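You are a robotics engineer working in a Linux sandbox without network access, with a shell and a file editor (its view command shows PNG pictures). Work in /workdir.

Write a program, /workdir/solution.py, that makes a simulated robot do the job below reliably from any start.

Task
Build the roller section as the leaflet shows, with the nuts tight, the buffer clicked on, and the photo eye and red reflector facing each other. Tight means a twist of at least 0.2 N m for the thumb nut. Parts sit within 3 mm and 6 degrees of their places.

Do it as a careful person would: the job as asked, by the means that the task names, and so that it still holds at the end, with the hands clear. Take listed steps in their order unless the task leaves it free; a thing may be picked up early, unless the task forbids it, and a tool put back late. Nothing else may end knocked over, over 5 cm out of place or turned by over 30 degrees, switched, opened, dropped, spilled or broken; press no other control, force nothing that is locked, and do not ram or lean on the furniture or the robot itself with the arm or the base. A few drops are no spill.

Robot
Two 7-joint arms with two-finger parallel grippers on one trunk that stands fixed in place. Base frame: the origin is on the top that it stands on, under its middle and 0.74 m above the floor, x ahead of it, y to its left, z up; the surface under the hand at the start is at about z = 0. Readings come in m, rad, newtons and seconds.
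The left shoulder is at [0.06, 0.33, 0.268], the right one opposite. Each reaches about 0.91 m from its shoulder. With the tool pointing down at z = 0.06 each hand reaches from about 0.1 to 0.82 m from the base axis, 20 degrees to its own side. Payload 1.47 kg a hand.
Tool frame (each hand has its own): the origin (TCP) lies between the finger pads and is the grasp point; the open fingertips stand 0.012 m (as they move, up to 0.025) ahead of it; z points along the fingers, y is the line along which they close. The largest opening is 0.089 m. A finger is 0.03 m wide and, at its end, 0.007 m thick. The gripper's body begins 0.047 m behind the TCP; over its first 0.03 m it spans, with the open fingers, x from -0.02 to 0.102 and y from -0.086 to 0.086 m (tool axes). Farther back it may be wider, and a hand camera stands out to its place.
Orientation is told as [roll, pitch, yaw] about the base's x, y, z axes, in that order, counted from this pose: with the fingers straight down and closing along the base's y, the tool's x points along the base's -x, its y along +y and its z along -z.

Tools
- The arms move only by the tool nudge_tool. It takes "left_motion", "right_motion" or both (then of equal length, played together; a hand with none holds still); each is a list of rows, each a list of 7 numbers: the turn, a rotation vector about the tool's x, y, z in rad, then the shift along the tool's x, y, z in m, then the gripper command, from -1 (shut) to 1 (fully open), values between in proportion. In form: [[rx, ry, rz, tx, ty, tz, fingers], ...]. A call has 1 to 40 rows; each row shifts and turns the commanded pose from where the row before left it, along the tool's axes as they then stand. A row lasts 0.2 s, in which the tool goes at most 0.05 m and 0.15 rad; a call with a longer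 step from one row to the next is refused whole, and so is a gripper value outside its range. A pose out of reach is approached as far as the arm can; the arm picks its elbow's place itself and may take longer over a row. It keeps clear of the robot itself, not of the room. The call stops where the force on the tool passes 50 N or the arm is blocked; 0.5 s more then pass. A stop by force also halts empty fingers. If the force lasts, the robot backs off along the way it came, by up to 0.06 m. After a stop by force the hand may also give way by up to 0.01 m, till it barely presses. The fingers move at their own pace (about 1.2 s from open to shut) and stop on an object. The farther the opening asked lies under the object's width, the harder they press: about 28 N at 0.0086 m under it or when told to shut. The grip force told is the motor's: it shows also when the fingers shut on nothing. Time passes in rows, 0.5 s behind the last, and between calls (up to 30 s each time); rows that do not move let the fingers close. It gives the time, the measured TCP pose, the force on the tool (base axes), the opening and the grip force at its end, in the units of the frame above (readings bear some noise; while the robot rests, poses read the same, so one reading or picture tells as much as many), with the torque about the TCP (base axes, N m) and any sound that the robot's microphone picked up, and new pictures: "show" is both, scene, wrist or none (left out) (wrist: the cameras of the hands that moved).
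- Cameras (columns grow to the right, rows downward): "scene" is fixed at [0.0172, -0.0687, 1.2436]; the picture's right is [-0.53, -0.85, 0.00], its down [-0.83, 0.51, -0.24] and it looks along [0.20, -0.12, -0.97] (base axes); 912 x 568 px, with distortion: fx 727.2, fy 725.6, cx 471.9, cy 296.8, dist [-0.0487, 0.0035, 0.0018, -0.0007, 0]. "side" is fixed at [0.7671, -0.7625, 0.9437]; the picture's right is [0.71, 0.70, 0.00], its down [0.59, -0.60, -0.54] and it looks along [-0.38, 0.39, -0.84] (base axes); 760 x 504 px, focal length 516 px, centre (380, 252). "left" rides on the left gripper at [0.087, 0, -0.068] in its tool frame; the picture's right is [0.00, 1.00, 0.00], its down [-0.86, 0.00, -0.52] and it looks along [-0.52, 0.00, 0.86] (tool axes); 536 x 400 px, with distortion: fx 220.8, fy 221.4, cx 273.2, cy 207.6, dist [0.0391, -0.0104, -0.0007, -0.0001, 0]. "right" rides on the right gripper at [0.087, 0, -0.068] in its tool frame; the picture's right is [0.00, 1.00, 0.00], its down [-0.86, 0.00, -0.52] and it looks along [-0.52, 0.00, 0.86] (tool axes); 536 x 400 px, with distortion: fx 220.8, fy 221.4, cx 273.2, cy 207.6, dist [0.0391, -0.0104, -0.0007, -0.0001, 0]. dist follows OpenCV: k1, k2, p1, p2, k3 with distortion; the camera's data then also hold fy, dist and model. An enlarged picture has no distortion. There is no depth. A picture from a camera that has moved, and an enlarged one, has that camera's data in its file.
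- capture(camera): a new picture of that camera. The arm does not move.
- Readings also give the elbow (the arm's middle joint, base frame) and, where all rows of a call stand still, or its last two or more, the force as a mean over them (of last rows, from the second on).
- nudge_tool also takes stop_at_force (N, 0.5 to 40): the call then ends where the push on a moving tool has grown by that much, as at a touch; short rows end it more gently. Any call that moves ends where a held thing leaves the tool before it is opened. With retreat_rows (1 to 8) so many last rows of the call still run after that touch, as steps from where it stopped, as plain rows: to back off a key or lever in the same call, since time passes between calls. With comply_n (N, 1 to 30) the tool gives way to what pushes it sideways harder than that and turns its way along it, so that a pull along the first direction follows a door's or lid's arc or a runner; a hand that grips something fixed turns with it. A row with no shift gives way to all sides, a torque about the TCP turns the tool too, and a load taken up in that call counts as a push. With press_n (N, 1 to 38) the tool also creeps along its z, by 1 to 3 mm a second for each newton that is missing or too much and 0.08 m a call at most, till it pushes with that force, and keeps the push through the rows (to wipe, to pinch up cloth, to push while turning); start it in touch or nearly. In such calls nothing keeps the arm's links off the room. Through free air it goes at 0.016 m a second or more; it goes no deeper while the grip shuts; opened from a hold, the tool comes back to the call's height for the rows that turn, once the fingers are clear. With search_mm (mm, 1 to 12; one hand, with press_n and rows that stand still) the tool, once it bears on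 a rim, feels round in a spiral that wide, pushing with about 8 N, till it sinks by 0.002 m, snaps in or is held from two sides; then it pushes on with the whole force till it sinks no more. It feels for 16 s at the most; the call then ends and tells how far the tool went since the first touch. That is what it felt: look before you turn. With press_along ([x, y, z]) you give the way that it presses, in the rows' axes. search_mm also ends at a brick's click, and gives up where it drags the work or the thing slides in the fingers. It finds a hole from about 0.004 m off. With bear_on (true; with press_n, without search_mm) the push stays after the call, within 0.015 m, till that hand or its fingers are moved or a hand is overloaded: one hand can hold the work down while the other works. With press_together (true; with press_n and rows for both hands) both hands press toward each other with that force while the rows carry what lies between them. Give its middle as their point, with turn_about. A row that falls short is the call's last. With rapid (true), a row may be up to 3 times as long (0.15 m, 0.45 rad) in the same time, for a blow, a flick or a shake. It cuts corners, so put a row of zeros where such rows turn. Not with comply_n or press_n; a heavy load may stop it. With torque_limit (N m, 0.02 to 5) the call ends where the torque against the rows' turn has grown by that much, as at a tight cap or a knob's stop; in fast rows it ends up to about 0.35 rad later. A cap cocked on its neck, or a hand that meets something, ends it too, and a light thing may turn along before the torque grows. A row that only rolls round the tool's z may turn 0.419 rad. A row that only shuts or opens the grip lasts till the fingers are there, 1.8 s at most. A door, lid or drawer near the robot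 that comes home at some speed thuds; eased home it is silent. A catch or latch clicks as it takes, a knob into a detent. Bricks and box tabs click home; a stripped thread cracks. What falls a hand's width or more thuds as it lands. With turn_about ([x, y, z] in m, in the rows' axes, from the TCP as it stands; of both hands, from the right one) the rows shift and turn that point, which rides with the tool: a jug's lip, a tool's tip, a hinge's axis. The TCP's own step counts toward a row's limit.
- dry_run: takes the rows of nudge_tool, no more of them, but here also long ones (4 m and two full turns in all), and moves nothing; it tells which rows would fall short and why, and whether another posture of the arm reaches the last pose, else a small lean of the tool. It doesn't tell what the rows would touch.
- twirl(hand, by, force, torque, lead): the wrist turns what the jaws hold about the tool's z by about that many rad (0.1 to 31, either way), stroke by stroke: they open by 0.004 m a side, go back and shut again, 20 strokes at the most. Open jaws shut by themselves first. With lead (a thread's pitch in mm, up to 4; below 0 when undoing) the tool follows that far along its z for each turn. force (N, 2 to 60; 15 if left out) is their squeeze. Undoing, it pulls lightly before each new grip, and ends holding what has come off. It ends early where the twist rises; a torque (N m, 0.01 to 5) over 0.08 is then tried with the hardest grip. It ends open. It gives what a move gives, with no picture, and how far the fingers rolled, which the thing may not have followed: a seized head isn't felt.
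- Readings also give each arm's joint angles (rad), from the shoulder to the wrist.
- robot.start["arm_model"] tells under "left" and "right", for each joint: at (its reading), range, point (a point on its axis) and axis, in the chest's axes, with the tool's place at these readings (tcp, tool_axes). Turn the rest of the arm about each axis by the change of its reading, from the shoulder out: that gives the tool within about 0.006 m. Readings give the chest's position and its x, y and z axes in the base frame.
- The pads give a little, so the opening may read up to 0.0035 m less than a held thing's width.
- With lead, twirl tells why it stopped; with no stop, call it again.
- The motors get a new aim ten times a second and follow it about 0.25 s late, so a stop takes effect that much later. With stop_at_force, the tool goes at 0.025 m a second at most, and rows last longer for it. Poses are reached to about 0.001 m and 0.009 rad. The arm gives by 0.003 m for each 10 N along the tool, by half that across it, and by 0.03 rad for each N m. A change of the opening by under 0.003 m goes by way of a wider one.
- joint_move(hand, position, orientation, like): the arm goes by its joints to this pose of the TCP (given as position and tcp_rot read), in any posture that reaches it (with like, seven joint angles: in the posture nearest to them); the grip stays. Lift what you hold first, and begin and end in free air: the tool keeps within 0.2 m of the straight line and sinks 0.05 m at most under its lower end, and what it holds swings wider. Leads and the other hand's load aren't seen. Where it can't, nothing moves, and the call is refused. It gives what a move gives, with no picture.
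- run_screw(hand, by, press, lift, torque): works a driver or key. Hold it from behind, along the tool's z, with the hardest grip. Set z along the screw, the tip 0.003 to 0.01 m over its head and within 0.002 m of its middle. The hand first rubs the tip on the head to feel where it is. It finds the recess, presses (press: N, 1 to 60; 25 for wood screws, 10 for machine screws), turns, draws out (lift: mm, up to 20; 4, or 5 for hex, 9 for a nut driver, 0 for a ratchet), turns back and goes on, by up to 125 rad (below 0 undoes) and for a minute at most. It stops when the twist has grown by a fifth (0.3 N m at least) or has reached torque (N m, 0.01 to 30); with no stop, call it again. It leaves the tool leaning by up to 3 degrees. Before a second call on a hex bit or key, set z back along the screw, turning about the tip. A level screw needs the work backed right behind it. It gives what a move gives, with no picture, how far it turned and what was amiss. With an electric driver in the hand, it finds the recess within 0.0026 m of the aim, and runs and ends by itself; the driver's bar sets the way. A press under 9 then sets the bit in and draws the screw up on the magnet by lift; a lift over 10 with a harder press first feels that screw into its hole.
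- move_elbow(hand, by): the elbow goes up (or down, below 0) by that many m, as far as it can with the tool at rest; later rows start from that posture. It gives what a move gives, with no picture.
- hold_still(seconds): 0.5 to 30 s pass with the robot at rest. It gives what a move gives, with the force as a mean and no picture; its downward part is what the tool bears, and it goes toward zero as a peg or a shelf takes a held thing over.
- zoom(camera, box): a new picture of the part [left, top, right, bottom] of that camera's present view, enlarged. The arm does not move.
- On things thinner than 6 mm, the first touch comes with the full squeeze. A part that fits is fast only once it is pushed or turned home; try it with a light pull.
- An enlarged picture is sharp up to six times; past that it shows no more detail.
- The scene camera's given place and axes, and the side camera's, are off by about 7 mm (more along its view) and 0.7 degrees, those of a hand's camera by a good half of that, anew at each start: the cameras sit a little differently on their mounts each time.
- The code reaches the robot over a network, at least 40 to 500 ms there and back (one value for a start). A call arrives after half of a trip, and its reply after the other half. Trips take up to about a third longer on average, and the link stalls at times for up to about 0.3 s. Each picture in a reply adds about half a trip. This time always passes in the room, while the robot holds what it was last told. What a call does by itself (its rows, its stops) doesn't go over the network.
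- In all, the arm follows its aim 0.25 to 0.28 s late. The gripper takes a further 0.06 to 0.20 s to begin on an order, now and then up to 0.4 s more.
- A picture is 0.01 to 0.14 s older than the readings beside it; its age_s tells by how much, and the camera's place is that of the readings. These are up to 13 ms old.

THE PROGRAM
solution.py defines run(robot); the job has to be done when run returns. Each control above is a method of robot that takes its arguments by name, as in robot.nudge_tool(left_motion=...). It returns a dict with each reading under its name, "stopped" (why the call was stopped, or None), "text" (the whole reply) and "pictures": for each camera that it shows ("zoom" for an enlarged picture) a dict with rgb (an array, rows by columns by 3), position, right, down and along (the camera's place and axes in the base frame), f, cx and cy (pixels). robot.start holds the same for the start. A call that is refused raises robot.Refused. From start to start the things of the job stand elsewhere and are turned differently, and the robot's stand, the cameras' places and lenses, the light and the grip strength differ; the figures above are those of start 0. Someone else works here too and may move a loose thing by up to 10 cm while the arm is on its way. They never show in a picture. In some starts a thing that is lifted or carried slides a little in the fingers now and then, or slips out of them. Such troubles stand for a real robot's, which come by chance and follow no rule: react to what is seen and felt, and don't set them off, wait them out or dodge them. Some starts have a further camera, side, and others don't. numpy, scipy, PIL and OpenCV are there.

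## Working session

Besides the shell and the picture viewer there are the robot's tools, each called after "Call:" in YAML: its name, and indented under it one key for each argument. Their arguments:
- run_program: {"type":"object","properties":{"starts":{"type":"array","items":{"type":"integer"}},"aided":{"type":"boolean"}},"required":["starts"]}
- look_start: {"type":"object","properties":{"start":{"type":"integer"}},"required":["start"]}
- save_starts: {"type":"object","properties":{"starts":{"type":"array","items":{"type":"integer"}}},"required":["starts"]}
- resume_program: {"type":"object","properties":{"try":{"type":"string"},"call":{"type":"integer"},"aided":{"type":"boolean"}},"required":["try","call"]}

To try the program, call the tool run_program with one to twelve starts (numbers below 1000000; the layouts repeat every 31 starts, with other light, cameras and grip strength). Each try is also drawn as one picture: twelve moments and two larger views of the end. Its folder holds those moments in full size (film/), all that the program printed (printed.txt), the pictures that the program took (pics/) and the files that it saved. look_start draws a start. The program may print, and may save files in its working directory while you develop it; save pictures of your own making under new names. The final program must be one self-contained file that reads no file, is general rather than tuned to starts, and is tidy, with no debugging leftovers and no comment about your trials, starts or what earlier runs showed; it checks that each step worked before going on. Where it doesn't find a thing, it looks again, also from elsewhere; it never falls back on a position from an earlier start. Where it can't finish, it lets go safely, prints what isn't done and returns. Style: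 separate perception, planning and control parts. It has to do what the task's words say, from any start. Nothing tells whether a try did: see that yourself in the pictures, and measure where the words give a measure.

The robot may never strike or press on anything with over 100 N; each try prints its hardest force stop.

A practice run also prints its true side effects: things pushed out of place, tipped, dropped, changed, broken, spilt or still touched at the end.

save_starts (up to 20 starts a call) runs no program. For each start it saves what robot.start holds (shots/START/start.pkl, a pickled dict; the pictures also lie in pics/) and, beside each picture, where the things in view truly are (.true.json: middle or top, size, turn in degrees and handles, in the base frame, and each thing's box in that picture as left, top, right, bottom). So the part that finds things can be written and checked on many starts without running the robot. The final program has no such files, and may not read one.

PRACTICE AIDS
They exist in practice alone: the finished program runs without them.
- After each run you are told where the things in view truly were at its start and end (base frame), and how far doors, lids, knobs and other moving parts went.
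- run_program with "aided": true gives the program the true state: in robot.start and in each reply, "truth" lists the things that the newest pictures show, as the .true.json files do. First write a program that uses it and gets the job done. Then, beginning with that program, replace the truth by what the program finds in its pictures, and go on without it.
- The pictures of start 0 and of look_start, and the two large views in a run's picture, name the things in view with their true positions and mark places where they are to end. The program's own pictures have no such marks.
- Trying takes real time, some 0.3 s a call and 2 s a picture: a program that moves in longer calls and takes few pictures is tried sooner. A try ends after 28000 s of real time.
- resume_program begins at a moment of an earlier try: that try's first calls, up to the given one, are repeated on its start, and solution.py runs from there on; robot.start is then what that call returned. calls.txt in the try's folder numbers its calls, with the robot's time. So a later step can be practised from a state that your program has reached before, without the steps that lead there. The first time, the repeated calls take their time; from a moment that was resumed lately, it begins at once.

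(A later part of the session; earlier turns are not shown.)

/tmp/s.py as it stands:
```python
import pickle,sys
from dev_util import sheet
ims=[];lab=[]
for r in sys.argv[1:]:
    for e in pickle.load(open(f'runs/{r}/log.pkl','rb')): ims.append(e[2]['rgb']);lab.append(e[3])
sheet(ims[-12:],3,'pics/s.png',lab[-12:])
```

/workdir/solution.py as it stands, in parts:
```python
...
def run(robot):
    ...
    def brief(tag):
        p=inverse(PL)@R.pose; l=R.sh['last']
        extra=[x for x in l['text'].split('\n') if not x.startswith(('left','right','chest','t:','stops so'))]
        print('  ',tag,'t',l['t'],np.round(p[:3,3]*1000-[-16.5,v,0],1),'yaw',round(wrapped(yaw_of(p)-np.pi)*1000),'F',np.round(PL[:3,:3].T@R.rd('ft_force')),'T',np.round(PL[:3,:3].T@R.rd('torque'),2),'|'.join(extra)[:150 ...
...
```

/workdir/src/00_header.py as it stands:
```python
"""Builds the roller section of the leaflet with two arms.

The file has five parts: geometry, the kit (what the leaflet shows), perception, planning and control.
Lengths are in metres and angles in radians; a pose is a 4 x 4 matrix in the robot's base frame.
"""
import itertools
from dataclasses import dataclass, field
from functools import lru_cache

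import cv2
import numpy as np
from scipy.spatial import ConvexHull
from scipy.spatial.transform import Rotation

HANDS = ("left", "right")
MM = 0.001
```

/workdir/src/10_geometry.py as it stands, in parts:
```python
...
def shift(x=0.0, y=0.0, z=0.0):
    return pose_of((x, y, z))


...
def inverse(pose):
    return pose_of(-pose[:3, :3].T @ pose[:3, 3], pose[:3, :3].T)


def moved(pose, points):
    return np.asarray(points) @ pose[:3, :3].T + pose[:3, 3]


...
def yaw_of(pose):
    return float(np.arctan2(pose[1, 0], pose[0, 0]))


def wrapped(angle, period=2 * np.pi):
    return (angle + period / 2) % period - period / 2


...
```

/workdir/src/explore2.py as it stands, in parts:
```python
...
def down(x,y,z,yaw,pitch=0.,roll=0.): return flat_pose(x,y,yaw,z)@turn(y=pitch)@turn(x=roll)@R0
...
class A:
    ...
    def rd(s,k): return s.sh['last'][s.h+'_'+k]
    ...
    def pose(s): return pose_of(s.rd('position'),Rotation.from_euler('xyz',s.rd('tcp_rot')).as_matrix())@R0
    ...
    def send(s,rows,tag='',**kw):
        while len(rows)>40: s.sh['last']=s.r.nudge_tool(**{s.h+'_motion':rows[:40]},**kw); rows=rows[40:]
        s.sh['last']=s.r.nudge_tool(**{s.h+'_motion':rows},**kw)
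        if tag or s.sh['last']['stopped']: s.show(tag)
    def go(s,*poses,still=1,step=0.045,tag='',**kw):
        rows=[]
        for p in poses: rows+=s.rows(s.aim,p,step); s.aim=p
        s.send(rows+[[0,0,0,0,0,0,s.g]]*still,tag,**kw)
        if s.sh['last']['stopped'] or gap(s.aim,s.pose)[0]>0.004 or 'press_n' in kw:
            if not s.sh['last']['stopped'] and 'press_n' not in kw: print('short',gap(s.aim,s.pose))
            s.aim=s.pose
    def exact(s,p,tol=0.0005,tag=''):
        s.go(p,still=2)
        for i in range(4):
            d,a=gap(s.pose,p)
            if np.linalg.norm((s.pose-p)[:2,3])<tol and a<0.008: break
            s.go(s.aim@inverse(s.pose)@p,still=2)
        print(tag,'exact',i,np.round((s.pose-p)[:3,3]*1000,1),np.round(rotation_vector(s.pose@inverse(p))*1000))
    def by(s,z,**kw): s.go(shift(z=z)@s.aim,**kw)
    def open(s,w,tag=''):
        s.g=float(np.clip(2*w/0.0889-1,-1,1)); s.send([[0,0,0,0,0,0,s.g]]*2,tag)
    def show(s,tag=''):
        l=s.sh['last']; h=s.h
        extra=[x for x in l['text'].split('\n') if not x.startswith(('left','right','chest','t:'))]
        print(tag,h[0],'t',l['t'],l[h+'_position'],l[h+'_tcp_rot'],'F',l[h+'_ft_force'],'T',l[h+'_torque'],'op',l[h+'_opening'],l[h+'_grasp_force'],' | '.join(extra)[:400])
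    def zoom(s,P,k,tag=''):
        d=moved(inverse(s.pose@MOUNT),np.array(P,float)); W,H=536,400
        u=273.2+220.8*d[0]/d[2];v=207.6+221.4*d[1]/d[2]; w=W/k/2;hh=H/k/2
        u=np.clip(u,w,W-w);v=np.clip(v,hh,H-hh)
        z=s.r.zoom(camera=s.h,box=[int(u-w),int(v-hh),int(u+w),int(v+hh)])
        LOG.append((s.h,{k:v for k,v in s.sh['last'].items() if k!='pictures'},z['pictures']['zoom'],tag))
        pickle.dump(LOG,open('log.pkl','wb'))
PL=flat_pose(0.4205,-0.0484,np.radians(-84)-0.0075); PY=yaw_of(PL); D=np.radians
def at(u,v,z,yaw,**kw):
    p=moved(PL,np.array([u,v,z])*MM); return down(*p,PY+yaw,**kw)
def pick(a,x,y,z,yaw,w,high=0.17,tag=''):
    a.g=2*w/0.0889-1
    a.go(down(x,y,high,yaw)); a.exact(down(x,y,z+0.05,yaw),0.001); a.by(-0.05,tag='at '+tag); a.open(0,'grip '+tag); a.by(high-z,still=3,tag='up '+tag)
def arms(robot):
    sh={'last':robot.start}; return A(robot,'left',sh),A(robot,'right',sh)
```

Call:
run_program:
  starts: [5]

```text
start 5: the program ran to its end; ended at 259 s after 124 calls; force stops 0; side effects: section rail is still touched; picture: runs/010_start5/film.png
truly, at the start (base frame, m): conveyor bed plate middle [0.421, -0.048, 0.046], turned -84.0 degrees; slotted side rail middle [0.388, -0.289, 0.018], turned 3.0 degrees; guide bar middle [0.365, -0.399, 0.009], turned -2.0 degrees; slotted side rail middle [0.358, -0.348, 0.018], turned -3.0 degrees; guide bar middle [0.548, -0.479, 0.009], turned -8.0 degrees; steel roller middle [0.202, 0.272, 0.022], turned -88.0 degrees; steel roller middle [0.295, 0.274, 0.022], turned -88.0 degrees; steel roller middle [0.645, 0.364, 0.016], turned -9.0 degrees; red rubber roller middle [0.308, 0.481, 0.016], turned -178.0 degrees; steel roller middle [0.249,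 0.273, 0.022], turned -88.0 degrees; red rubber roller middle [0.388, 0.277, 0.022], turned -88.0 degrees; end stop middle [0.247, 0.414, 0.031], turned -86.0 degrees; post sleeve middle [0.247, -0.035, 0.028], turned 22.0 degrees; post sleeve middle [0.133, -0.121, 0.028], turned -32.0 degrees; photo eye middle [0.096, 0.033, 0.011], turned -25.0 degrees; reflector middle [0.091, 0.222, 0.011], turned -165.0 degrees
truly, at the end (base frame, m): conveyor bed plate middle [0.421, -0.048, 0.046], turned -84.0 degrees; slotted side rail middle [0.35, -0.039, 0.105], turned -84.0 degrees; guide bar middle [0.365, -0.399, 0.009], turned -2.0 degrees; slotted side rail middle [0.358, -0.348, 0.018], turned -3.0 degrees; guide bar middle [0.548, -0.479, 0.009], turned -8.0 degrees; steel roller middle [0.202, 0.272, 0.022], turned -88.0 degrees; steel roller middle [0.295, 0.274, 0.022], turned -88.0 degrees; steel roller middle [0.645, 0.364, 0.016], turned -9.0 degrees; red rubber roller middle [0.308, 0.481, 0.016], turned -178.0 degrees; steel roller middle [0.249, 0.273, 0.022], turned -88.0 degrees; red rubber roller middle [0.388, 0.277, 0.022], turned -88.0 degrees; end stop middle [0.247, 0.414, 0.031], turned -86.0 degrees; post sleeve middle [0.247, -0.035, 0.028], turned 22.0 degrees; post sleeve middle [0.133, -0.121, 0.028], turned -32.0 degrees; photo eye middle [0.096, 0.033, 0.011], turned -25.0 degrees; reflector middle [0.091, 0.222, 0.011], turned -165.0 degrees

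 exact 0 [-0.   0.1 -0.7] [-2.  2.  4.]
   regrasp t 191.2 [-0.1 -0.1 41.3] yaw 4 F [ 1.  0. -0.] T [-0.02 -0.08 -0.02] 
   up t 193.7 [-8.000e-01  1.000e-01  1.183e+02] yaw 3 F [ 0. -1. -1.] T [-0.03  0.01  0.02] 
TRY 0 0 0.012
 exact 3 [ 0.3 -0.2  0. ] [-0.  2. -1.]
   down t 200.7 [-0.1  0.9 93.4] yaw 12 F [-2. -1.  0.] T [ 0.02 -0.35 -0.12] stopped in row 4 (right hand): the force on the tool changed by as much as was asked; the commanded pose now lies on the row's line, as far along as t
   search t 210.8 [ 2.8  0.7 40.7] yaw 3 F [ 1. -1.  2.] T [0.   0.46 0.14] the right tool went since the first touch: [0.0, -0.0027, -0.0527]|stopped in row 2 (right hand): it sank and bears again, or is held from two sides; 
   bottom t 211.9 [ 2.8  0.8 40.7] yaw 3 F [ 1. -1.  2.] T [-0.02  0.33  0.08] 
 exact 1 [-0.1 -0.4 -1. ] [ 0. -3. -1.]
   regrasp t 217.8 [ 0.5 -0.3 41. ] yaw -1 F [ 0. -1.  0.] T [-0.03  0.02  0.03] 
   up t 220.3 [ -0.5   0.7 117.5] yaw -1 F [ 0. -0. -2.] T [0.02 0.02 0.03] 
TRY 3 0 0
 exact 2 [ 0.1 -0.1  0.9] [-0.  5. -1.]
   down t 226.8 [ 1.9 -0.8 69.8] yaw 1 F [-2.  1. -1.] T [-0.    0.08 -0.01] 
   bottom t 229.0 [ 2.2  0.2 43.4] yaw 1 F [-3.  1.  1.] T [-0.01 -0.33 -0.08] stopped in row 3 (right hand): the force on the tool changed by as much as was asked; the commanded pose now lies on the row's line, as far along as t
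 exact 0 [-0.1 -0.   0.4] [-4. -2.  1.]
   regrasp t 233.2 [ 0.  -0.2 42.4] yaw 3 F [-0. -1.  0.] T [-0.02  0.37  0.1 ] 
   up t 235.7 [  0.2  -1.  117.4] yaw 1 F [-0.  0. -2.] T [0.04 0.01 0.  ] 
TRY 0 -3 0
 exact 1 [-0.  -0.4  0.2] [ 5. -2.  1.]
   down t 240.2 [-0.8 -1.2 94.4] yaw 1 F [-0.  3. -2.] T [ 0.07 -0.04  0.01] stopped in row 4 (right hand): the force on the tool changed by as much as was asked; the commanded pose now lies on the row's line, as far along as t
   search t 248.3 [-1.1  0.1 42.4] yaw 1 F [-0.  1.  1.] T [ 0.09 -0.37 -0.11] the right tool went since the first touch: [0.0013, 0.0, -0.0519]|stopped in row 2 (right hand): it sank and bears again, or is held from two sides; t
   bottom t 249.5 [-1.3  0.6 42.4] yaw 0 F [-1. -1.  1.] T [-0.05  0.24  0.04] stopped in row 2 (right hand): the force on the tool changed by as much as was asked; the commanded pose now lies on the row's line, as far along as t
 exact 2 [-0.   0.2  0. ] [ 3.  3. -1.]
   regrasp t 256.6 [-0.1 -0.1 42. ] yaw 1 F [ 0. -1.  1.] T [-0.    0.36  0.12] 
   up t 259.1 [  0.6   0.5 118.9] yaw -1 F [-0. -0. -0.] T [-0.02  0.05 -0.01]
```

```bash
cd /workdir && grep -v "exact\|regrasp\|up t" runs/010_start5/printed.txt | cut -c1-170 | head -36; grep -m1 "it sank" runs/010_start5/printed.txt
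```

```text
at rail r t 9.8 [0.3875, -0.2892, 0.0323] [0.007, 0.002, 0.054] F [0.3, -0.1, 1.3] T [-0.01, 0.0, -0.02] op 0.036 0.0 
grip rail r t 11.5 [0.3875, -0.2893, 0.0323] [0.005, 0.0, 0.054] F [0.2, -0.1, 1.7] T [-0.06, 0.14, 0.09] op 0.0161 27.8 
up rail r t 13.6 [0.3886, -0.2882, 0.1689] [0.007, 0.0, 0.054] F [-0.1, 0.2, -0.5] T [-0.01, -0.06, 0.0] op 0.0161 27.1 
TRY 0 0 0
   down t 20.9 [-0.   0.3 70. ] yaw -4 F [ 1.  0. -2.] T [-0.02  0.   -0.02] 
   bottom t 23.1 [-0.2  0.6 42.1] yaw -1 F [ 1. -1.  1.] T [-0.03 -0.07  0.05] stopped in row 3 (right hand): the force on the tool changed by as much as was asked; the c
TRY 1 0 0
   down t 41.6 [  1.9   0.8 106. ] yaw -3 F [ 0.  0. -2.] T [ 0.01 -0.02 -0.03] stopped in row 2 (right hand): the force on the tool changed by as much as was asked; the 
   search t 47.9 [-0.8  0.4 42. ] yaw 5 F [ 0. -1.  1.] T [ 0.03 -0.14 -0.05] the right tool went since the first touch: [-0.0004, 0.0012, -0.0633]|stopped in row 2 (righ
   bottom t 49.0 [-0.9  0.5 42. ] yaw 3 F [ 1. -1.  2.] T [-0.01  0.45  0.15] stopped in row 2 (right hand): the force on the tool changed by as much as was asked; the co
TRY -1 0 0
   down t 61.7 [-0.9 -0.1 93.7] yaw -6 F [ 1. -0.  0.] T [-0.02  0.09  0.05] stopped in row 4 (right hand): the force on the tool changed by as much as was asked; the com
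   search t 71.1 [ 0.6 -0.1 41.5] yaw 5 F [ 0. -1.  2.] T [-0.02 -0.17 -0.05] the right tool went since the first touch: [0.0001, -0.0014, -0.0521]|stopped in row 2 (righ
   bottom t 72.2 [ 0.4  0.3 41.5] yaw 5 F [ 2. -2.  4.] T [-0.02 -0.17 -0.06] 
TRY 0 1 0
   down t 83.2 [ 0.4  0.9 84.4] yaw 1 F [-1. -1. -3.] T [-0.01 -0.03  0.05] stopped in row 5 (right hand): the force on the tool changed by as much as was asked; the comm
   search t 89.1 [ 0.8 -0.4 42. ] yaw 2 F [ 0. -0.  0.] T [-0.06  0.27  0.05] the right tool went since the first touch: [-0.0012, -0.0004, -0.0258]|stopped in row 2 (rig
   bottom t 90.3 [ 0.8 -0.3 41.9] yaw 4 F [ 1. -1.  1.] T [-0.03  0.37  0.09] stopped in row 2 (right hand): the force on the tool changed by as much as was asked; the co
TRY 0 -1 0
   down t 105.3 [ 0.2 -1.1 93.5] yaw -1 F [ 1. -0.  0.] T [-0.01  0.    0.06] stopped in row 4 (right hand): the force on the tool changed by as much as was asked; the co
   search t 113.0 [ 1.5  0.3 41.5] yaw -4 F [ 0. -1.  2.] T [-0.01  0.19  0.07] the right tool went since the first touch: [0.0013, -0.0011, -0.0521]|stopped in row 2 (ri
   bottom t 114.1 [ 1.1  0.6 41.5] yaw -4 F [ 2. -1.  5.] T [0.05 0.02 0.06] 
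TRY 2 0 0
   down t 126.3 [ 0.6 -0.6 93.8] yaw -3 F [-3.  1. -2.] T [0.01 0.08 0.05] stopped in row 4 (right hand): the force on the tool changed by as much as was asked; the comma
   search t 137.8 [-0.3 -0.8 42.2] yaw -1 F [1. 1. 4.] T [ 0.07 -0.07  0.  ] the right tool went since the first touch: [-0.0004, 0.001, -0.0004]|stopped in row 2 (right 
   bottom t 138.8 [-0.9 -0.3 41.8] yaw 1 F [ 1. -1.  5.] T [ 0.02 -0.4  -0.1 ] 
TRY -2 0 0
   down t 152.6 [ -2.9   0.9 105.6] yaw -1 F [-1. -1.  1.] T [-0.02 -0.37 -0.08] stopped in row 3 (right hand): the force on the tool changed by as much as was asked; the
   search t 163.5 [ 0.2 -0.2 41.4] yaw 2 F [-0.  0. -0.] T [-0.03 -0.13 -0.03] the right tool went since the first touch: [-0.0003, -0.0029, -0.0643]|stopped in row 2 (ri
   bottom t 164.7 [ 0.2  0.1 41.4] yaw 3 F [ 1. -0.  1.] T [-0.03  0.38  0.11] stopped in row 2 (right hand): the force on the tool changed by as much as was asked; the c
TRY 0 2 0
   down t 178.6 [ 0.6  0.9 93.3] yaw 1 F [ 1. -0. -1.] T [-0.02 -0.1  -0.01] stopped in row 4 (right hand): the force on the tool changed by as much as was asked; the com
   search t 185.3 [ 0.7  0.  41.8] yaw 1 F [ 1. -2.  1.] T [0.02 0.5  0.11] the right tool went since the first touch: [-0.0009, -0.001, -0.0469]|stopped in row 2 (right 
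   bottom t 186.4 [ 0.7  0.3 41.8] yaw 1 F [ 1. -2.  5.] T [ 0.02 -0.32 -0.12] 
TRY 0 0 0.012
   down t 200.7 [-0.1  0.9 93.4] yaw 12 F [-2. -1.  0.] T [ 0.02 -0.35 -0.12] stopped in row 4 (right hand): the force on the tool changed by as much as was asked; the co
   search t 47.9 [-0.8  0.4 42. ] yaw 5 F [ 0. -1.  1.] T [ 0.03 -0.14 -0.05] the right tool went since the first touch: [-0.0004, 0.0012, -0.0633]|stopped in row 2 (right hand): it sank and bears again, or is held from two side
```

```bash
cd /workdir && cat >> src/explore2.py <<'E'
def brief(a,tag):
    p=inverse(PL)@a.pose; l=a.sh['last']
    extra=[x for x in l['text'].split('\n') if not x.startswith(('left','right','chest','t:','stops so'))]
    print('  ',tag,'t',l['t'],np.round(p[:3,3]*1000,1),'yaw',round(wrapped(yaw_of(p)-np.pi),3),'F',np.round(PL[:3,:3].T@a.rd('ft_force')),'T',np.round(PL[:3,:3].T@a.rd('torque'),2),'op',a.rd('opening'),'|'.join(extra).replace("the force on the tool changed by as much as was asked; the commanded pose now lies on the row's line, as far along as the tool got",'touch')[:400])
def insert(a,u,v,yaw,z0,z1,tag,force=8):
    a.go(at(u,v,max(170,z0+30),yaw)); a.exact(at(u,v,z0,yaw)); a.zoom(a.pose[:3,3]-[0,0,0.02],2,tag)
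    for j in range(3):
        a.go(shift(z=z1*MM-0.002-a.aim[2,3])@a.aim,step=0.01,stop_at_force=force); brief(a,tag+' down')
        if a.pose[2,3]<z1*MM+0.003: break
        a.sh['last']=a.r.nudge_tool(**{a.h+'_motion':[[0,0,0,0,0,0,-1]]*2},press_n=8,search_mm=4); a.aim=a.pose; brief(a,'search')
        if a.pose[2,3]<z1*MM+0.003: break
E
cat > /tmp/t.py <<'E'
def run(robot):
    L,R=arms(robot)
    L.go(down(0.25,0.5,0.3,0.5))
    pick(R,0.388,-0.289,0.032,D(3),0.036); insert(R,-16.5,-70,0,114,42,'rail'); R.open(0.03); R.by(0.13)
    pick(R,0.365,-0.399,0.033,D(-2),0.036); insert(R,-16.5,-70,0,114,79,'bar'); R.open(0.03); R.by(0.1)
    pick(R,0.1995,-0.186,0.027,D(-20),0.05,tag='nut')
    R.go(at(128.5,-70,170,np.pi/2)); R.exact(at(128.5,-70,110,np.pi/2))
    R.zoom(moved(PL,np.array([128.5,-70,80])*MM),3,'nut hover')
    R.by(-0.012,step=0.003,stop_at_force=4); brief(R,'nut on')
    R.zoom(moved(PL,np.array([128.5,-70,80])*MM),3,'nut on')
    R.sh['last']=robot.nudge_tool(right_motion=[[0,0,0,0,0,0,-1]]*2,press_n=8,search_mm=3); R.aim=R.pose; brief(R,'search')
    R.zoom(moved(PL,np.array([128.5,-70,80])*MM),3,'searched')
    print(R.sh['last']['text'])
    for i in range(6):
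        R.sh['last']=robot.twirl(hand='right',by=31 if i else 6,force=15,torque=0.3,lead=1.0); R.aim=R.pose; brief(R,'twirl')
        R.zoom(moved(PL,np.array([128.5,-70,80])*MM),3,'twirl')
        if i==0: print(R.sh['last']['text'], list(R.sh['last']))
        if R.sh['last']['stopped'] and i>0: break
E
cat src/00_header.py src/10_geometry.py src/20_kit.py src/explore2.py /tmp/t.py | sed "s/if tag or s.sh\['last'\]\['stopped'\]: s.show(tag)/if tag=='x': s.show(tag)/" > solution.py
```

```text
(no output)
```

Call:
run_program:
  starts: [5]

```text
start 5: the program ran to its end; ended at 248 s after 57 calls; force stops 0; side effects: none; picture: runs/011_start5/film.png
truly, at the start (base frame, m): conveyor bed plate middle [0.421, -0.048, 0.046], turned -84.0 degrees; slotted side rail middle [0.388, -0.289, 0.018], turned 3.0 degrees; guide bar middle [0.365, -0.399, 0.009], turned -2.0 degrees; slotted side rail middle [0.358, -0.348, 0.018], turned -3.0 degrees; guide bar middle [0.548, -0.479, 0.009], turned -8.0 degrees; steel roller middle [0.202, 0.272, 0.022], turned -88.0 degrees; steel roller middle [0.295, 0.274, 0.022], turned -88.0 degrees; steel roller middle [0.645, 0.364, 0.016], turned -9.0 degrees; red rubber roller middle [0.308, 0.481, 0.016], turned -178.0 degrees; steel roller middle [0.249, 0.273, 0.022], turned -88.0 degrees; red rubber roller middle [0.388, 0.277, 0.022], turned -88.0 degrees; end stop middle [0.247, 0.414, 0.031], turned -86.0 degrees; post sleeve middle [0.247, -0.035, 0.028], turned 22.0 degrees; post sleeve middle [0.133, -0.121, 0.028], turned -32.0 degrees; photo eye middle [0.096, 0.033, 0.011], turned -25.0 degrees; reflector middle [0.091, 0.222, 0.011], turned -165.0 degrees
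truly, at the end (base frame, m): conveyor bed plate middle [0.42, -0.048, 0.046], turned -84.0 degrees; slotted side rail middle [0.348, -0.039, 0.028], turned -84.0 degrees; guide bar middle [0.349, -0.038, 0.055], turned -85.0 degrees; slotted side rail middle [0.358, -0.348, 0.018], turned -3.0 degrees; guide bar middle [0.548, -0.479, 0.009], turned -8.0 degrees; steel roller middle [0.202, 0.272, 0.022], turned -88.0 degrees; steel roller middle [0.295, 0.274, 0.022], turned -88.0 degrees; steel roller middle [0.645, 0.364, 0.016], turned -9.0 degrees; red rubber roller middle [0.308, 0.481, 0.016], turned -178.0 degrees; steel roller middle [0.249, 0.273, 0.022], turned -88.0 degrees; red rubber roller middle [0.388, 0.277, 0.022], turned -88.0 degrees; end stop middle [0.247, 0.414, 0.031], turned -86.0 degrees; post sleeve middle [0.247, -0.035, 0.028], turned 22.0 degrees; post sleeve middle [0.133, -0.121, 0.028], turned -32.0 degrees; photo eye middle [0.096, 0.033, 0.011], turned -25.0 degrees; reflector middle [0.091, 0.222, 0.011], turned -165.0 degrees
p_force: 0.0
left_joint angles: [0.51, -1.196, -0.667, 2.414, -0.632, 1.791, -2.567]
left_elbow: [-0.1508, 0.4839, 0.4144]
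right_position: [0.3664, -0.1826, 0.0961]
right_tcp_rot: [0.005, 0.002, 0.096]
right_ft_force: [0.2, 0.1, 0.2]
right_mean force: [-0.28, 0.1, 7.26]
right_torque: [0.01, -0.03, 0.01]
right_opening: 0.0248
right_grasp_force: 27.9
right_joint angles: [1.593, -0.49, -1.192, 2.646, -0.646, 0.803, -2.309]
right_elbow: [0.1118, -0.4482, 0.5355]
right joints allow a turn about the tool's z of: [5.76, -1.047]
the right tool went since the first touch: [0.0019, 0.0002, -0.0042]
chest position: [-0.0, 0.0, 0.2679]
chest axes: [[1.0, 0.0, 0.0], [0.0, 1.0, 0.0], [0.0, 0.0, 1.0]]
stopped in row 2 (right hand): it sank and bears again, or is held from two sides; the commanded pose is now the measured one
   twirl t 112.8 [128.7 -70.2  95. ] yaw -1.289 F [ 1.  1. -0.] T [ 0.02 -0.01  0.01] op 0.038 fingers rolled: 6.004|strokes: 3
t: 112.8
left_position: [0.2498, 0.5004, 0.3011]
left_tcp_rot: [0.004, 0.002, 0.499]
left_ft_force: [0.3, -0.4, 0.5]
left_mean force: [-0.15, -0.02, 0.12]
left_torque: [0.0, 0.02, 0.01]
left_opening: 0.0889
left_grasp_force: 0.0
left_joint angles: [0.51, -1.196, -0.667, 2.414, -0.632, 1.791, -2.567]
left_elbow: [-0.1508, 0.4839, 0.4144]
right_position: [0.3631, -0.1833, 0.095]
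right_tcp_rot: [-0.009, 0.005, -2.763]
right_ft_force: [0.9, -0.5, -0.4]
right_mean force: [0.06, -0.17, -0.11]
right_torque: [-0.01, -0.02, 0.01]
right_opening: 0.038
right_grasp_force: 0.1
right_joint angles: [0.806, -0.229, -0.374, 2.698, -0.122, 0.654, 0.161]
right_elbow: [0.0609, -0.3563, 0.5629]
chest position: [-0.0, 0.0, 0.2679]
chest axes: [[1.0, 0.0, 0.0], [0.0, 1.0, 0.0], [0.0, 0.0, 1.0]]
fingers rolled: 6.004
strokes: 3 ['stopped', 'text', 't', 'left_position', 'left_tcp_rot', 'left_ft_force', 'left_mean force', 'left_torque', 'left_opening', 'left_grasp_force', 'left_joint angles', 'left_elbow', 'right_position', 'right_tcp_rot', 'right_ft_force', 'right_mean force', 'right_torque', 'right_opening', 'right_grasp_force', 'right_joint angles', 'right_elbow', 'chest position', 'chest axes', 'fingers rolled', 'strokes', 'pictures']
   twirl t 178.0 [129.  -70.5  92.5] yaw 2.362 F [-0. -1.  0.] T [-0.01  0.    0.04] op 0.038 fingers rolled: 18.326|strokes: 7
   twirl t 247.8 [128.5 -70.3  89.5] yaw -1.27 F [ 0. -1.  1.] T [-0.02  0.03  0.  ] op 0.038 fingers rolled: 13.893|strokes: 7|stopped: the twist at the wrist rose to the torque asked for
```

```bash
cd /workdir && grep "^  " runs/011_start5/printed.txt | cut -c1-290; ./py /tmp/s.py 011_start5; tail -12 runs/011_start5/calls.txt
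```

```text
   rail down t 29.4 [-16.  -70.4  52.9] yaw -0.001 F [ 2.  0. -2.] T [0.   0.01 0.02] op 0.0164 stopped in row 8 (right hand): touch
   search t 33.0 [-15.3 -70.6  40.2] yaw 0.001 F [0. 0. 0.] T [ 0.02 -0.17 -0.08] op 0.0164 the right tool went since the first touch: [-0.0005, -0.0007, -0.012]|stopped in row 2 (right hand): it sank and bears again, or is held from two sides; the commanded pose is now the measured one
   bar down t 55.9 [-17.2 -69.4 106.5] yaw 0.003 F [0. 1. 0.] T [ 0.02  0.13 -0.02] op 0.016 stopped in row 2 (right hand): touch
   search t 63.5 [-15.4 -70.1  78.4] yaw -0.006 F [-0. -1. -0.] T [-0.01  0.14  0.02] op 0.016 the right tool went since the first touch: [-0.0006, -0.0019, -0.0281]|stopped in row 2 (right hand): it sank and bears again, or is held from two sides; the commanded pose is now the measured on
   nut on t 84.8 [128.8 -69.2 100.3] yaw 1.572 F [ 0. -0.  0.] T [ 0.01 -0.03 -0.03] op 0.0248 stopped in row 5 (right hand): touch
   search t 93.3 [128.3 -66.9  96.1] yaw 1.57 F [-0.  0.  0.] T [0.03 0.01 0.01] op 0.0248 the right tool went since the first touch: [0.0019, 0.0002, -0.0042]|stopped in row 2 (right hand): it sank and bears again, or is held from two sides; the commanded pose is now the measured one
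   twirl t 112.8 [128.7 -70.2  95. ] yaw -1.289 F [ 1.  1. -0.] T [ 0.02 -0.01  0.01] op 0.038 fingers rolled: 6.004|strokes: 3
   twirl t 178.0 [129.  -70.5  92.5] yaw 2.362 F [-0. -1.  0.] T [-0.01  0.    0.04] op 0.038 fingers rolled: 18.326|strokes: 7
   twirl t 247.8 [128.5 -70.3  89.5] yaw -1.27 F [ 0. -1.  1.] T [-0.02  0.03  0.  ] op 0.038 fingers rolled: 13.893|strokes: 7|stopped: the twist at the wrist rose to the torque asked for
46 82.8 s nudge_tool
47 83.0 s zoom
48 84.8 s nudge_tool
49 84.9 s zoom
50 93.3 s nudge_tool
51 93.4 s zoom
52 112.8 s twirl
53 113.0 s zoom
54 178.0 s twirl
55 178.2 s zoom
56 247.8 s twirl
57 247.9 s zoom
```

View /workdir/pics/s.png

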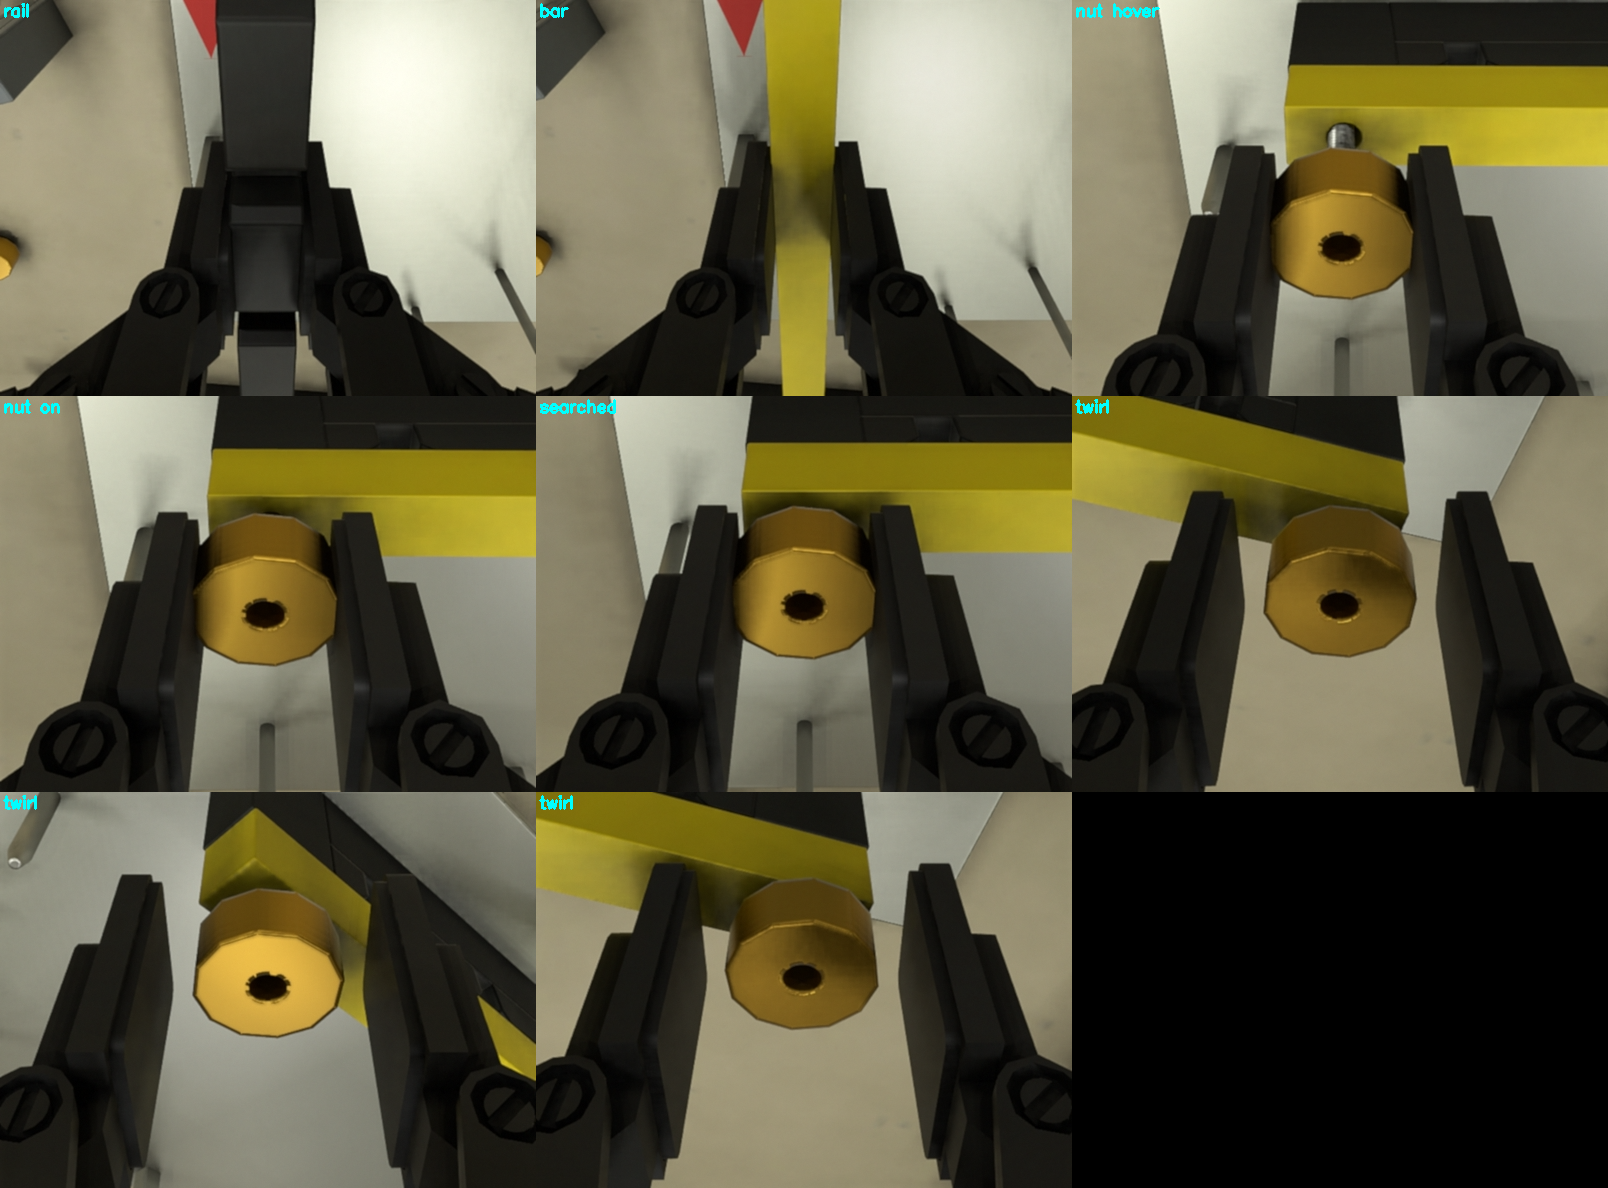

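```bash
cd /workdir && cat > /tmp/t.py <<'E'
def run(robot):
    L,R=arms(robot)
    def feel(sign,n=10):
        R.open(0); out=[]
        for i in range(n):
            R.send([[0,0,sign*0.02,0,0,0,-1]]+[[0,0,0,0,0,0,-1]]*2); out.append((round(R.rd('tcp_rot')[2],3),R.rd('torque')[2]))
        print('feel',sign,out); R.aim=R.pose; R.open(0.038)
    feel(-1)
    for tq in (0.3,0.45,0.8):
        R.sh['last']=robot.twirl(hand='right',by=6,force=15,torque=tq,lead=1.0); R.aim=R.pose; brief(R,'twirl')
        feel(-1)
    R.by(0.1); R.go(down(0.3,-0.5,0.3,-0.5))
    pick(L,0.2466,0.414,0.057,D(4),0.04); insert(L,166.5,0,np.pi/2,57+48,67,'stop'); L.open(0.03); L.by(0.1)
    pick(L,0.4407,0.4443,0.029,D(-13),0.05); brief(L,'buffer')
    L.go(at(166.5,0,170,np.pi/2)); L.exact(at(166.5,0,29+78,np.pi/2)); L.zoom(L.pose[:3,3]-[0,0,0.02],2,'buffer')
    for i in range(16):
        L.send([[0,0,0,0,0,0.002,-1]]+[[0,0,0,0,0,0,-1]]*2); brief(L,'press')
        if L.rd('ft_force')[2]>30: break
    L.zoom(L.pose[:3,3]-[0,0,0.02],2,'buffer'); L.aim=L.pose
    L.send([[0,0,0,0,0,-0.002,-1]]*6+[[0,0,0,0,0,0,-1]]*2); brief(L,'pull'); L.aim=L.pose; L.zoom(L.pose[:3,3]-[0,0,0.02],2,'pulled')
    L.by(-0.02,step=0.005,stop_at_force=4); brief(L,'back'); L.open(0.04); L.by(0.1)
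    L.go(down(0.25,0.5,0.3,0.5))
    pick(R,0.2464,-0.035,0.053,D(22),0.04); insert(R,29.5,-98,np.pi/2,53+97,63,'sleeve'); R.open(0.03); R.by(0.1)
    pick(R,0.096-0.0067,0.033+0.0031,0.028,D(-25+180),0.045); brief(R,'eye')
E
cat src/00_header.py src/10_geometry.py src/20_kit.py src/explore2.py /tmp/t.py | sed "s/if tag or s.sh\['last'\]\['stopped'\]: s.show(tag)/if tag=='x': s.show(tag)/" | sed '$d' > solution.py
```

```text
(no output)
```

Call:
resume_program:
  try: "011_start5"
  call: 57

```text
start 5: the program ran to its end; ended at 560 s after 117 calls; force stops 0; side effects: none; picture: runs/012_start5/film.png
truly, at the start (base frame, m): conveyor bed plate middle [0.421, -0.048, 0.046], turned -84.0 degrees; slotted side rail middle [0.388, -0.289, 0.018], turned 3.0 degrees; guide bar middle [0.365, -0.399, 0.009], turned -2.0 degrees; slotted side rail middle [0.358, -0.348, 0.018], turned -3.0 degrees; guide bar middle [0.548, -0.479, 0.009], turned -8.0 degrees; steel roller middle [0.202, 0.272, 0.022], turned -88.0 degrees; steel roller middle [0.295, 0.274, 0.022], turned -88.0 degrees; steel roller middle [0.645, 0.364, 0.016], turned -9.0 degrees; red rubber roller middle [0.308, 0.481, 0.016], turned -178.0 degrees; steel roller middle [0.249, 0.273, 0.022], turned -88.0 degrees; red rubber roller middle [0.388, 0.277, 0.022], turned -88.0 degrees; end stop middle [0.247, 0.414, 0.031], turned -86.0 degrees; post sleeve middle [0.247, -0.035, 0.028], turned 22.0 degrees; post sleeve middle [0.133, -0.121, 0.028], turned -32.0 degrees; photo eye middle [0.096, 0.033, 0.011], turned -25.0 degrees; reflector middle [0.091, 0.222, 0.011], turned -165.0 degrees
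truly, at the end (base frame, m): conveyor bed plate middle [0.429, -0.043, 0.046], turned -82.0 degrees; slotted side rail middle [0.358, -0.036, 0.028], turned -82.0 degrees; guide bar middle [0.365, -0.399, 0.009], turned -2.0 degrees; slotted side rail middle [0.358, -0.348, 0.018], turned -3.0 degrees; guide bar middle [0.548, -0.479, 0.009], turned -8.0 degrees; steel roller middle [0.202, 0.272, 0.022], turned -88.0 degrees; steel roller middle [0.295, 0.274, 0.022], turned -88.0 degrees; steel roller middle [0.645, 0.364, 0.016], turned -9.0 degrees; red rubber roller middle [0.308, 0.481, 0.016], turned -178.0 degrees; steel roller middle [0.249, 0.273, 0.022], turned -88.0 degrees; red rubber roller middle [0.388, 0.277, 0.022], turned -88.0 degrees; end stop middle [0.441, -0.26, 0.007], turned 105.0 degrees; post sleeve middle [0.277, -0.11, 0.01], turned 11.0 degrees; post sleeve middle [0.133, -0.121, 0.028], turned -32.0 degrees; photo eye middle [0.096, 0.033, 0.011], turned -25.0 degrees; reflector middle [0.091, 0.222, 0.011], turned -165.0 degrees
eld from two sides; the commanded pose is now the measured one
 exact 0 [ 0.1 -0.6 -2.3] [-3. -2. -0.]
   buffer t 488.8 [-487.9   70.1  169.8] yaw 1.247 F [-0.  0. -0.] T [-0.   -0.03  0.  ] op 0.0248 
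 exact 3 [-0.4  0.1 -0.3] [-2. -0. -1.]
   press t 501.3 [166.5  -0.4 104.7] yaw 1.57 F [-1. -0. -0.] T [ 0.03 -0.01  0.02] op 0.0248 
   press t 502.6 [166.7  -0.4 102.6] yaw 1.57 F [0. 0. 0.] T [ 0.01  0.01 -0.02] op 0.0248 
   press t 503.8 [166.1  -0.2 101.1] yaw 1.57 F [ 0. -0.  0.] T [ 0.02 -0.01 -0.01] op 0.0248 
   press t 505.1 [166.3  -0.3  99.8] yaw 1.57 F [-0. -0.  2.] T [ 0.06 -0.05 -0.03] op 0.0248 
   press t 506.4 [ 1.672e+02 -1.000e-01  9.990e+01] yaw 1.57 F [ 0. -1.  5.] T [ 0.01 -0.02  0.  ] op 0.0248 
   press t 507.7 [167.6   0.   99.8] yaw 1.568 F [-0. -0.  8.] T [-0.03 -0.09 -0.03] op 0.0248 
   press t 508.9 [167.6   0.2  99.7] yaw 1.568 F [ 1. -2.  9.] T [-0.04 -0.12  0.02] op 0.0248 
   press t 510.2 [167.7   0.5  99.5] yaw 1.568 F [ 1. -2. 11.] T [-0.1  -0.13 -0.01] op 0.0248 
   press t 511.5 [169.2   0.9  99.5] yaw 1.566 F [ 1. -3. 13.] T [-0.16 -0.14 -0.02] op 0.0248 
   press t 512.8 [169.2   1.1  99.4] yaw 1.572 F [ 0. -2. 16.] T [-0.17 -0.14 -0.05] op 0.0248 
   press t 514.0 [169.7   1.3  99.3] yaw 1.573 F [ 0. -2. 18.] T [-0.25 -0.22 -0.01] op 0.0248 
   press t 515.3 [170.3   1.8  99. ] yaw 1.572 F [ 1. -2. 18.] T [-0.04 -0.26 -0.03] op 0.0248 
   press t 516.6 [171.1   2.   98.7] yaw 1.571 F [ 0. -3. 20.] T [ 0.2  -0.25 -0.05] op 0.0248 
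   press t 517.8 [171.5   2.2  98.3] yaw 1.572 F [ 1. -1. 22.] T [ 0.28 -0.26 -0.03] op 0.0252 
   press t 519.1 [172.2   2.3  97.4] yaw 1.572 F [ 2.  0. 22.] T [ 0.38 -0.3  -0.04] op 0.0252 
   press t 520.4 [172.6   2.6  96.3] yaw 1.573 F [ 3.  1. 25.] T [ 0.04 -0.31  0.03] op 0.0252 
   pull t 522.9 [168.9   2.3  96.8] yaw 1.575 F [ 1.  1. 12.] T [ 0.22 -0.17 -0.03] op 0.0252 
   back t 524.3 [170.    2.6  96.4] yaw 1.573 F [ 1. -0.  2.] T [-0.02 -0.06  0.05] op 0.0252 stopped in row 3 (left hand): touch
short (0.0046647615158762505, 0.0076762562761246945)
 exact 0 [ 0.4  0.9 -1.7] [-5.  2. -2.]
short (0.004992995093128012, 0.005988231031367483)
 exact 0 [-0.   0.1  1.5] [ 2. -2. -3.]
   sleeve down t 545.4 [ 28.5 -98.2 142.7] yaw 1.568 F [1. 0. 0.] T [-0.02  0.03 -0.01] op 0.0198 stopped in row 2 (right hand): touch
   search t 557.3 [  31.6 -102.8   62.5] yaw 1.568 F [ 0.  1. -0.] T [-0.01  0.    0.01] op 0.0198 the right tool went since the first touch: [-0.0044, -0.0038, -0.0802]
```

```bash
cd /workdir; cut -c1-250 runs/012_start5/printed.txt | head -40; ./py /tmp/s.py 012_start5
```

```text
feel -1 [(2.889, -0.01), (2.906, 0.0), (2.929, 0.03), (2.951, 0.04), (2.969, -0.01), (2.985, 0.01), (3.007, 0.06), (3.023, -0.05), (3.052, -0.07), (3.07, -0.07)]
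   twirl t 334.9 [125.5 -54.2  92. ] yaw -1.461 F [ 1. -1.  0.] T [ 0.02 -0.02 -0.03] op 0.0127 fingers rolled: 6.004|strokes: 4
feel -1 [(-2.918, -0.02), (-2.89, 0.02), (-2.873, 0.0), (-2.855, 0.01), (-2.833, 0.0), (-2.815, 0.0), (-2.793, 0.0), (-2.775, -0.05), (-2.752, -0.05), (-2.737, -0.03)]
   twirl t 378.9 [125.4 -54.6  91.8] yaw -0.985 F [ 0. -0. -0.] T [0.03 0.01 0.  ] op 0.0128 fingers rolled: 6.004|strokes: 4
feel -1 [(-2.438, -0.08), (-2.417, -0.03), (-2.398, -0.02), (-2.376, -0.03), (-2.356, -0.02), (-2.335, -0.01), (-2.318, -0.01), (-2.295, 0.01), (-2.277, -0.02), (-2.257, -0.03)]
   twirl t 425.2 [125.3 -55.4  91.2] yaw 2.485 F [1. 0. 0.] T [ 0.04 -0.01  0.  ] op 0.0126 fingers rolled: 6.004|strokes: 4
feel -1 [(1.026, -0.04), (1.054, -0.04), (1.07, -0.02), (1.086, -0.03), (1.115, -0.03), (1.131, 0.0), (1.154, -0.06), (1.169, -0.02), (1.19, -0.03), (1.215, 0.0)]
 exact 1 [ 0.4 -0.5 -0.5] [-2. -0. -4.]
 exact 3 [-0.2 -0.2  0.1] [-2. -0.  6.]
   stop down t 467.9 [166.6   0.5  96.8] yaw 1.577 F [ 0. -0.  0.] T [ 0.02 -0.    0.01] op 0.0137 stopped in row 3 (left hand): touch
   search t 474.9 [173.6  -1.8  67. ] yaw 1.581 F [-1. -0.  1.] T [-0.01  0.03  0.03] op 0.0137 the left tool went since the first touch: [-0.002, -0.0068, -0.0299]|stopped in row 2 (left hand): it sank and bears again, or is held from two sides; the
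 exact 0 [ 0.1 -0.6 -2.3] [-3. -2. -0.]
   buffer t 488.8 [-487.9   70.1  169.8] yaw 1.247 F [-0.  0. -0.] T [-0.   -0.03  0.  ] op 0.0248 
 exact 3 [-0.4  0.1 -0.3] [-2. -0. -1.]
   press t 501.3 [166.5  -0.4 104.7] yaw 1.57 F [-1. -0. -0.] T [ 0.03 -0.01  0.02] op 0.0248 
   press t 502.6 [166.7  -0.4 102.6] yaw 1.57 F [0. 0. 0.] T [ 0.01  0.01 -0.02] op 0.0248 
   press t 503.8 [166.1  -0.2 101.1] yaw 1.57 F [ 0. -0.  0.] T [ 0.02 -0.01 -0.01] op 0.0248 
   press t 505.1 [166.3  -0.3  99.8] yaw 1.57 F [-0. -0.  2.] T [ 0.06 -0.05 -0.03] op 0.0248 
   press t 506.4 [ 1.672e+02 -1.000e-01  9.990e+01] yaw 1.57 F [ 0. -1.  5.] T [ 0.01 -0.02  0.  ] op 0.0248 
   press t 507.7 [167.6   0.   99.8] yaw 1.568 F [-0. -0.  8.] T [-0.03 -0.09 -0.03] op 0.0248 
   press t 508.9 [167.6   0.2  99.7] yaw 1.568 F [ 1. -2.  9.] T [-0.04 -0.12  0.02] op 0.0248 
   press t 510.2 [167.7   0.5  99.5] yaw 1.568 F [ 1. -2. 11.] T [-0.1  -0.13 -0.01] op 0.0248 
   press t 511.5 [169.2   0.9  99.5] yaw 1.566 F [ 1. -3. 13.] T [-0.16 -0.14 -0.02] op 0.0248 
   press t 512.8 [169.2   1.1  99.4] yaw 1.572 F [ 0. -2. 16.] T [-0.17 -0.14 -0.05] op 0.0248 
   press t 514.0 [169.7   1.3  99.3] yaw 1.573 F [ 0. -2. 18.] T [-0.25 -0.22 -0.01] op 0.0248 
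   press t 515.3 [170.3   1.8  99. ] yaw 1.572 F [ 1. -2. 18.] T [-0.04 -0.26 -0.03] op 0.0248 
   press t 516.6 [171.1   2.   98.7] yaw 1.571 F [ 0. -3. 20.] T [ 0.2  -0.25 -0.05] op 0.0248 
   press t 517.8 [171.5   2.2  98.3] yaw 1.572 F [ 1. -1. 22.] T [ 0.28 -0.26 -0.03] op 0.0252 
   press t 519.1 [172.2   2.3  97.4] yaw 1.572 F [ 2.  0. 22.] T [ 0.38 -0.3  -0.04] op 0.0252 
   press t 520.4 [172.6   2.6  96.3] yaw 1.573 F [ 3.  1. 25.] T [ 0.04 -0.31  0.03] op 0.0252 
   pull t 522.9 [168.9   2.3  96.8] yaw 1.575 F [ 1.  1. 12.] T [ 0.22 -0.17 -0.03] op 0.0252 
   back t 524.3 [170.    2.6  96.4] yaw 1.573 F [ 1. -0.  2.] T [-0.02 -0.06  0.05] op 0.0252 stopped in row 3 (left hand): touch
short (0.0046647615158762505, 0.0076762562761246945)
 exact 0 [ 0.4  0.9 -1.7] [-5.  2. -2.]
short (0.004992995093128012, 0.005988231031367483)
 exact 0 [-0.   0.1  1.5] [ 2. -2. -3.]
   sleeve down t 545.4 [ 28.5 -98.2 142.7] yaw 1.568 F [1. 0. 0.] T [-0.02  0.03 -0.01] op 0.0198 stopped in row 2 (right hand): touch
   search t 557.3 [  31.6 -102.8   62.5] yaw 1.568 F [ 0.  1. -0.] T [-0.01  0.    0.01] op 0.0198 the right tool went since the first touch: [-0.0044, -0.0038, -0.0802]
```

```bash
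cd /workdir && for r in runs/0{06,07,08,09,10,11,12}*; do echo $r $(stat -c '%y' $r/solution.py | cut -c12-19) $(stat -c '%w' $r | cut -c12-19) $(stat -c '%y' $r/film.png| cut -c12-19) $(tail -1 $r/calls.txt) $(ls $r/pics | wc -l); done; ls -la --time-style=full-iso runs/011_start5/pics/*.png runs/011_start5/film | cut -c30-120
```

```text
runs/006_start5 19:33:24 19:33:24 00:00:00 72 105.7 s zoom 130
runs/007_start5 19:52:25 19:52:25 00:00:00 40 62.9 s nudge_tool 26
runs/008_start5 20:01:01 20:01:01 00:00:00 124 204.4 s zoom 26
runs/009_start5 20:08:22 20:08:22 00:00:00 200 326.1 s zoom 10
runs/010_start5 20:17:47 20:17:47 00:00:00 124 259.1 s nudge_tool 8
runs/011_start5 20:35:27 20:35:27 00:00:00 57 247.9 s zoom 24
runs/012_start5 20:48:13 20:48:13 00:00:00 174 560.0 s nudge_tool 12
47 1970-01-01 00:00:00.000000000 +0000 runs/011_start5/pics/000_left.png
33 1970-01-01 00:00:00.000000000 +0000 runs/011_start5/pics/000_right.png
48 1970-01-01 00:00:00.000000000 +0000 runs/011_start5/pics/000_scene.png
39 1970-01-01 00:00:00.000000000 +0000 runs/011_start5/pics/000_side.png
57 1970-01-01 00:00:00.000000000 +0000 runs/011_start5/pics/021_zoom.png
47 1970-01-01 00:00:00.000000000 +0000 runs/011_start5/pics/040_zoom.png
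03 1970-01-01 00:00:00.000000000 +0000 runs/011_start5/pics/059_zoom.png
47 1970-01-01 00:00:00.000000000 +0000 runs/011_start5/pics/061_zoom.png
44 1970-01-01 00:00:00.000000000 +0000 runs/011_start5/pics/064_zoom.png
43 1970-01-01 00:00:00.000000000 +0000 runs/011_start5/pics/067_zoom.png
00 1970-01-01 00:00:00.000000000 +0000 runs/011_start5/pics/070_zoom.png
81 1970-01-01 00:00:00.000000000 +0000 runs/011_start5/pics/073_zoom.png



96 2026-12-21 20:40:36.348194988 +0000 .
96 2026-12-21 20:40:36.380194989 +0000 ..
65 1970-01-01 00:00:00.000000000 +0000 00_0s.png
66 1970-01-01 00:00:00.000000000 +0000 01_11s.png
47 1970-01-01 00:00:00.000000000 +0000 02_19s.png
75 1970-01-01 00:00:00.000000000 +0000 03_33s.png
81 1970-01-01 00:00:00.000000000 +0000 04_39s.png
74 1970-01-01 00:00:00.000000000 +0000 05_52s.png
55 1970-01-01 00:00:00.000000000 +0000 06_64s.png
54 1970-01-01 00:00:00.000000000 +0000 07_75s.png
48 1970-01-01 00:00:00.000000000 +0000 08_80s.png
87 1970-01-01 00:00:00.000000000 +0000 09_113s.png
26 1970-01-01 00:00:00.000000000 +0000 10_178s.png
70 1970-01-01 00:00:00.000000000 +0000 11_248s.png
```

```bash
cd /workdir && for r in runs/0{06,07,08,09,10,11,12}*; do a=$(stat -c '%Y' $r/solution.py); b=$(stat -c '%Y' $r/film); echo $r real $((b-a)) s  robot $(tail -1 $r/calls.txt) pics $(( $(ls $r/pics | wc -l)/2 )); done; nproc; uptime
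```

```text
runs/006_start5 real 181 s robot 72 105.7 s zoom pics 65
runs/007_start5 real 73 s robot 40 62.9 s nudge_tool pics 13
runs/008_start5 real 236 s robot 124 204.4 s zoom pics 13
runs/009_start5 real 443 s robot 200 326.1 s zoom pics 5
runs/010_start5 real 379 s robot 124 259.1 s nudge_tool pics 4
runs/011_start5 real 309 s robot 57 247.9 s zoom pics 12
runs/012_start5 real 679 s robot 174 560.0 s nudge_tool pics 6
2
 21:00:05 up  1:48,  0 users,  load average: 0.19, 0.06, 0.01
```

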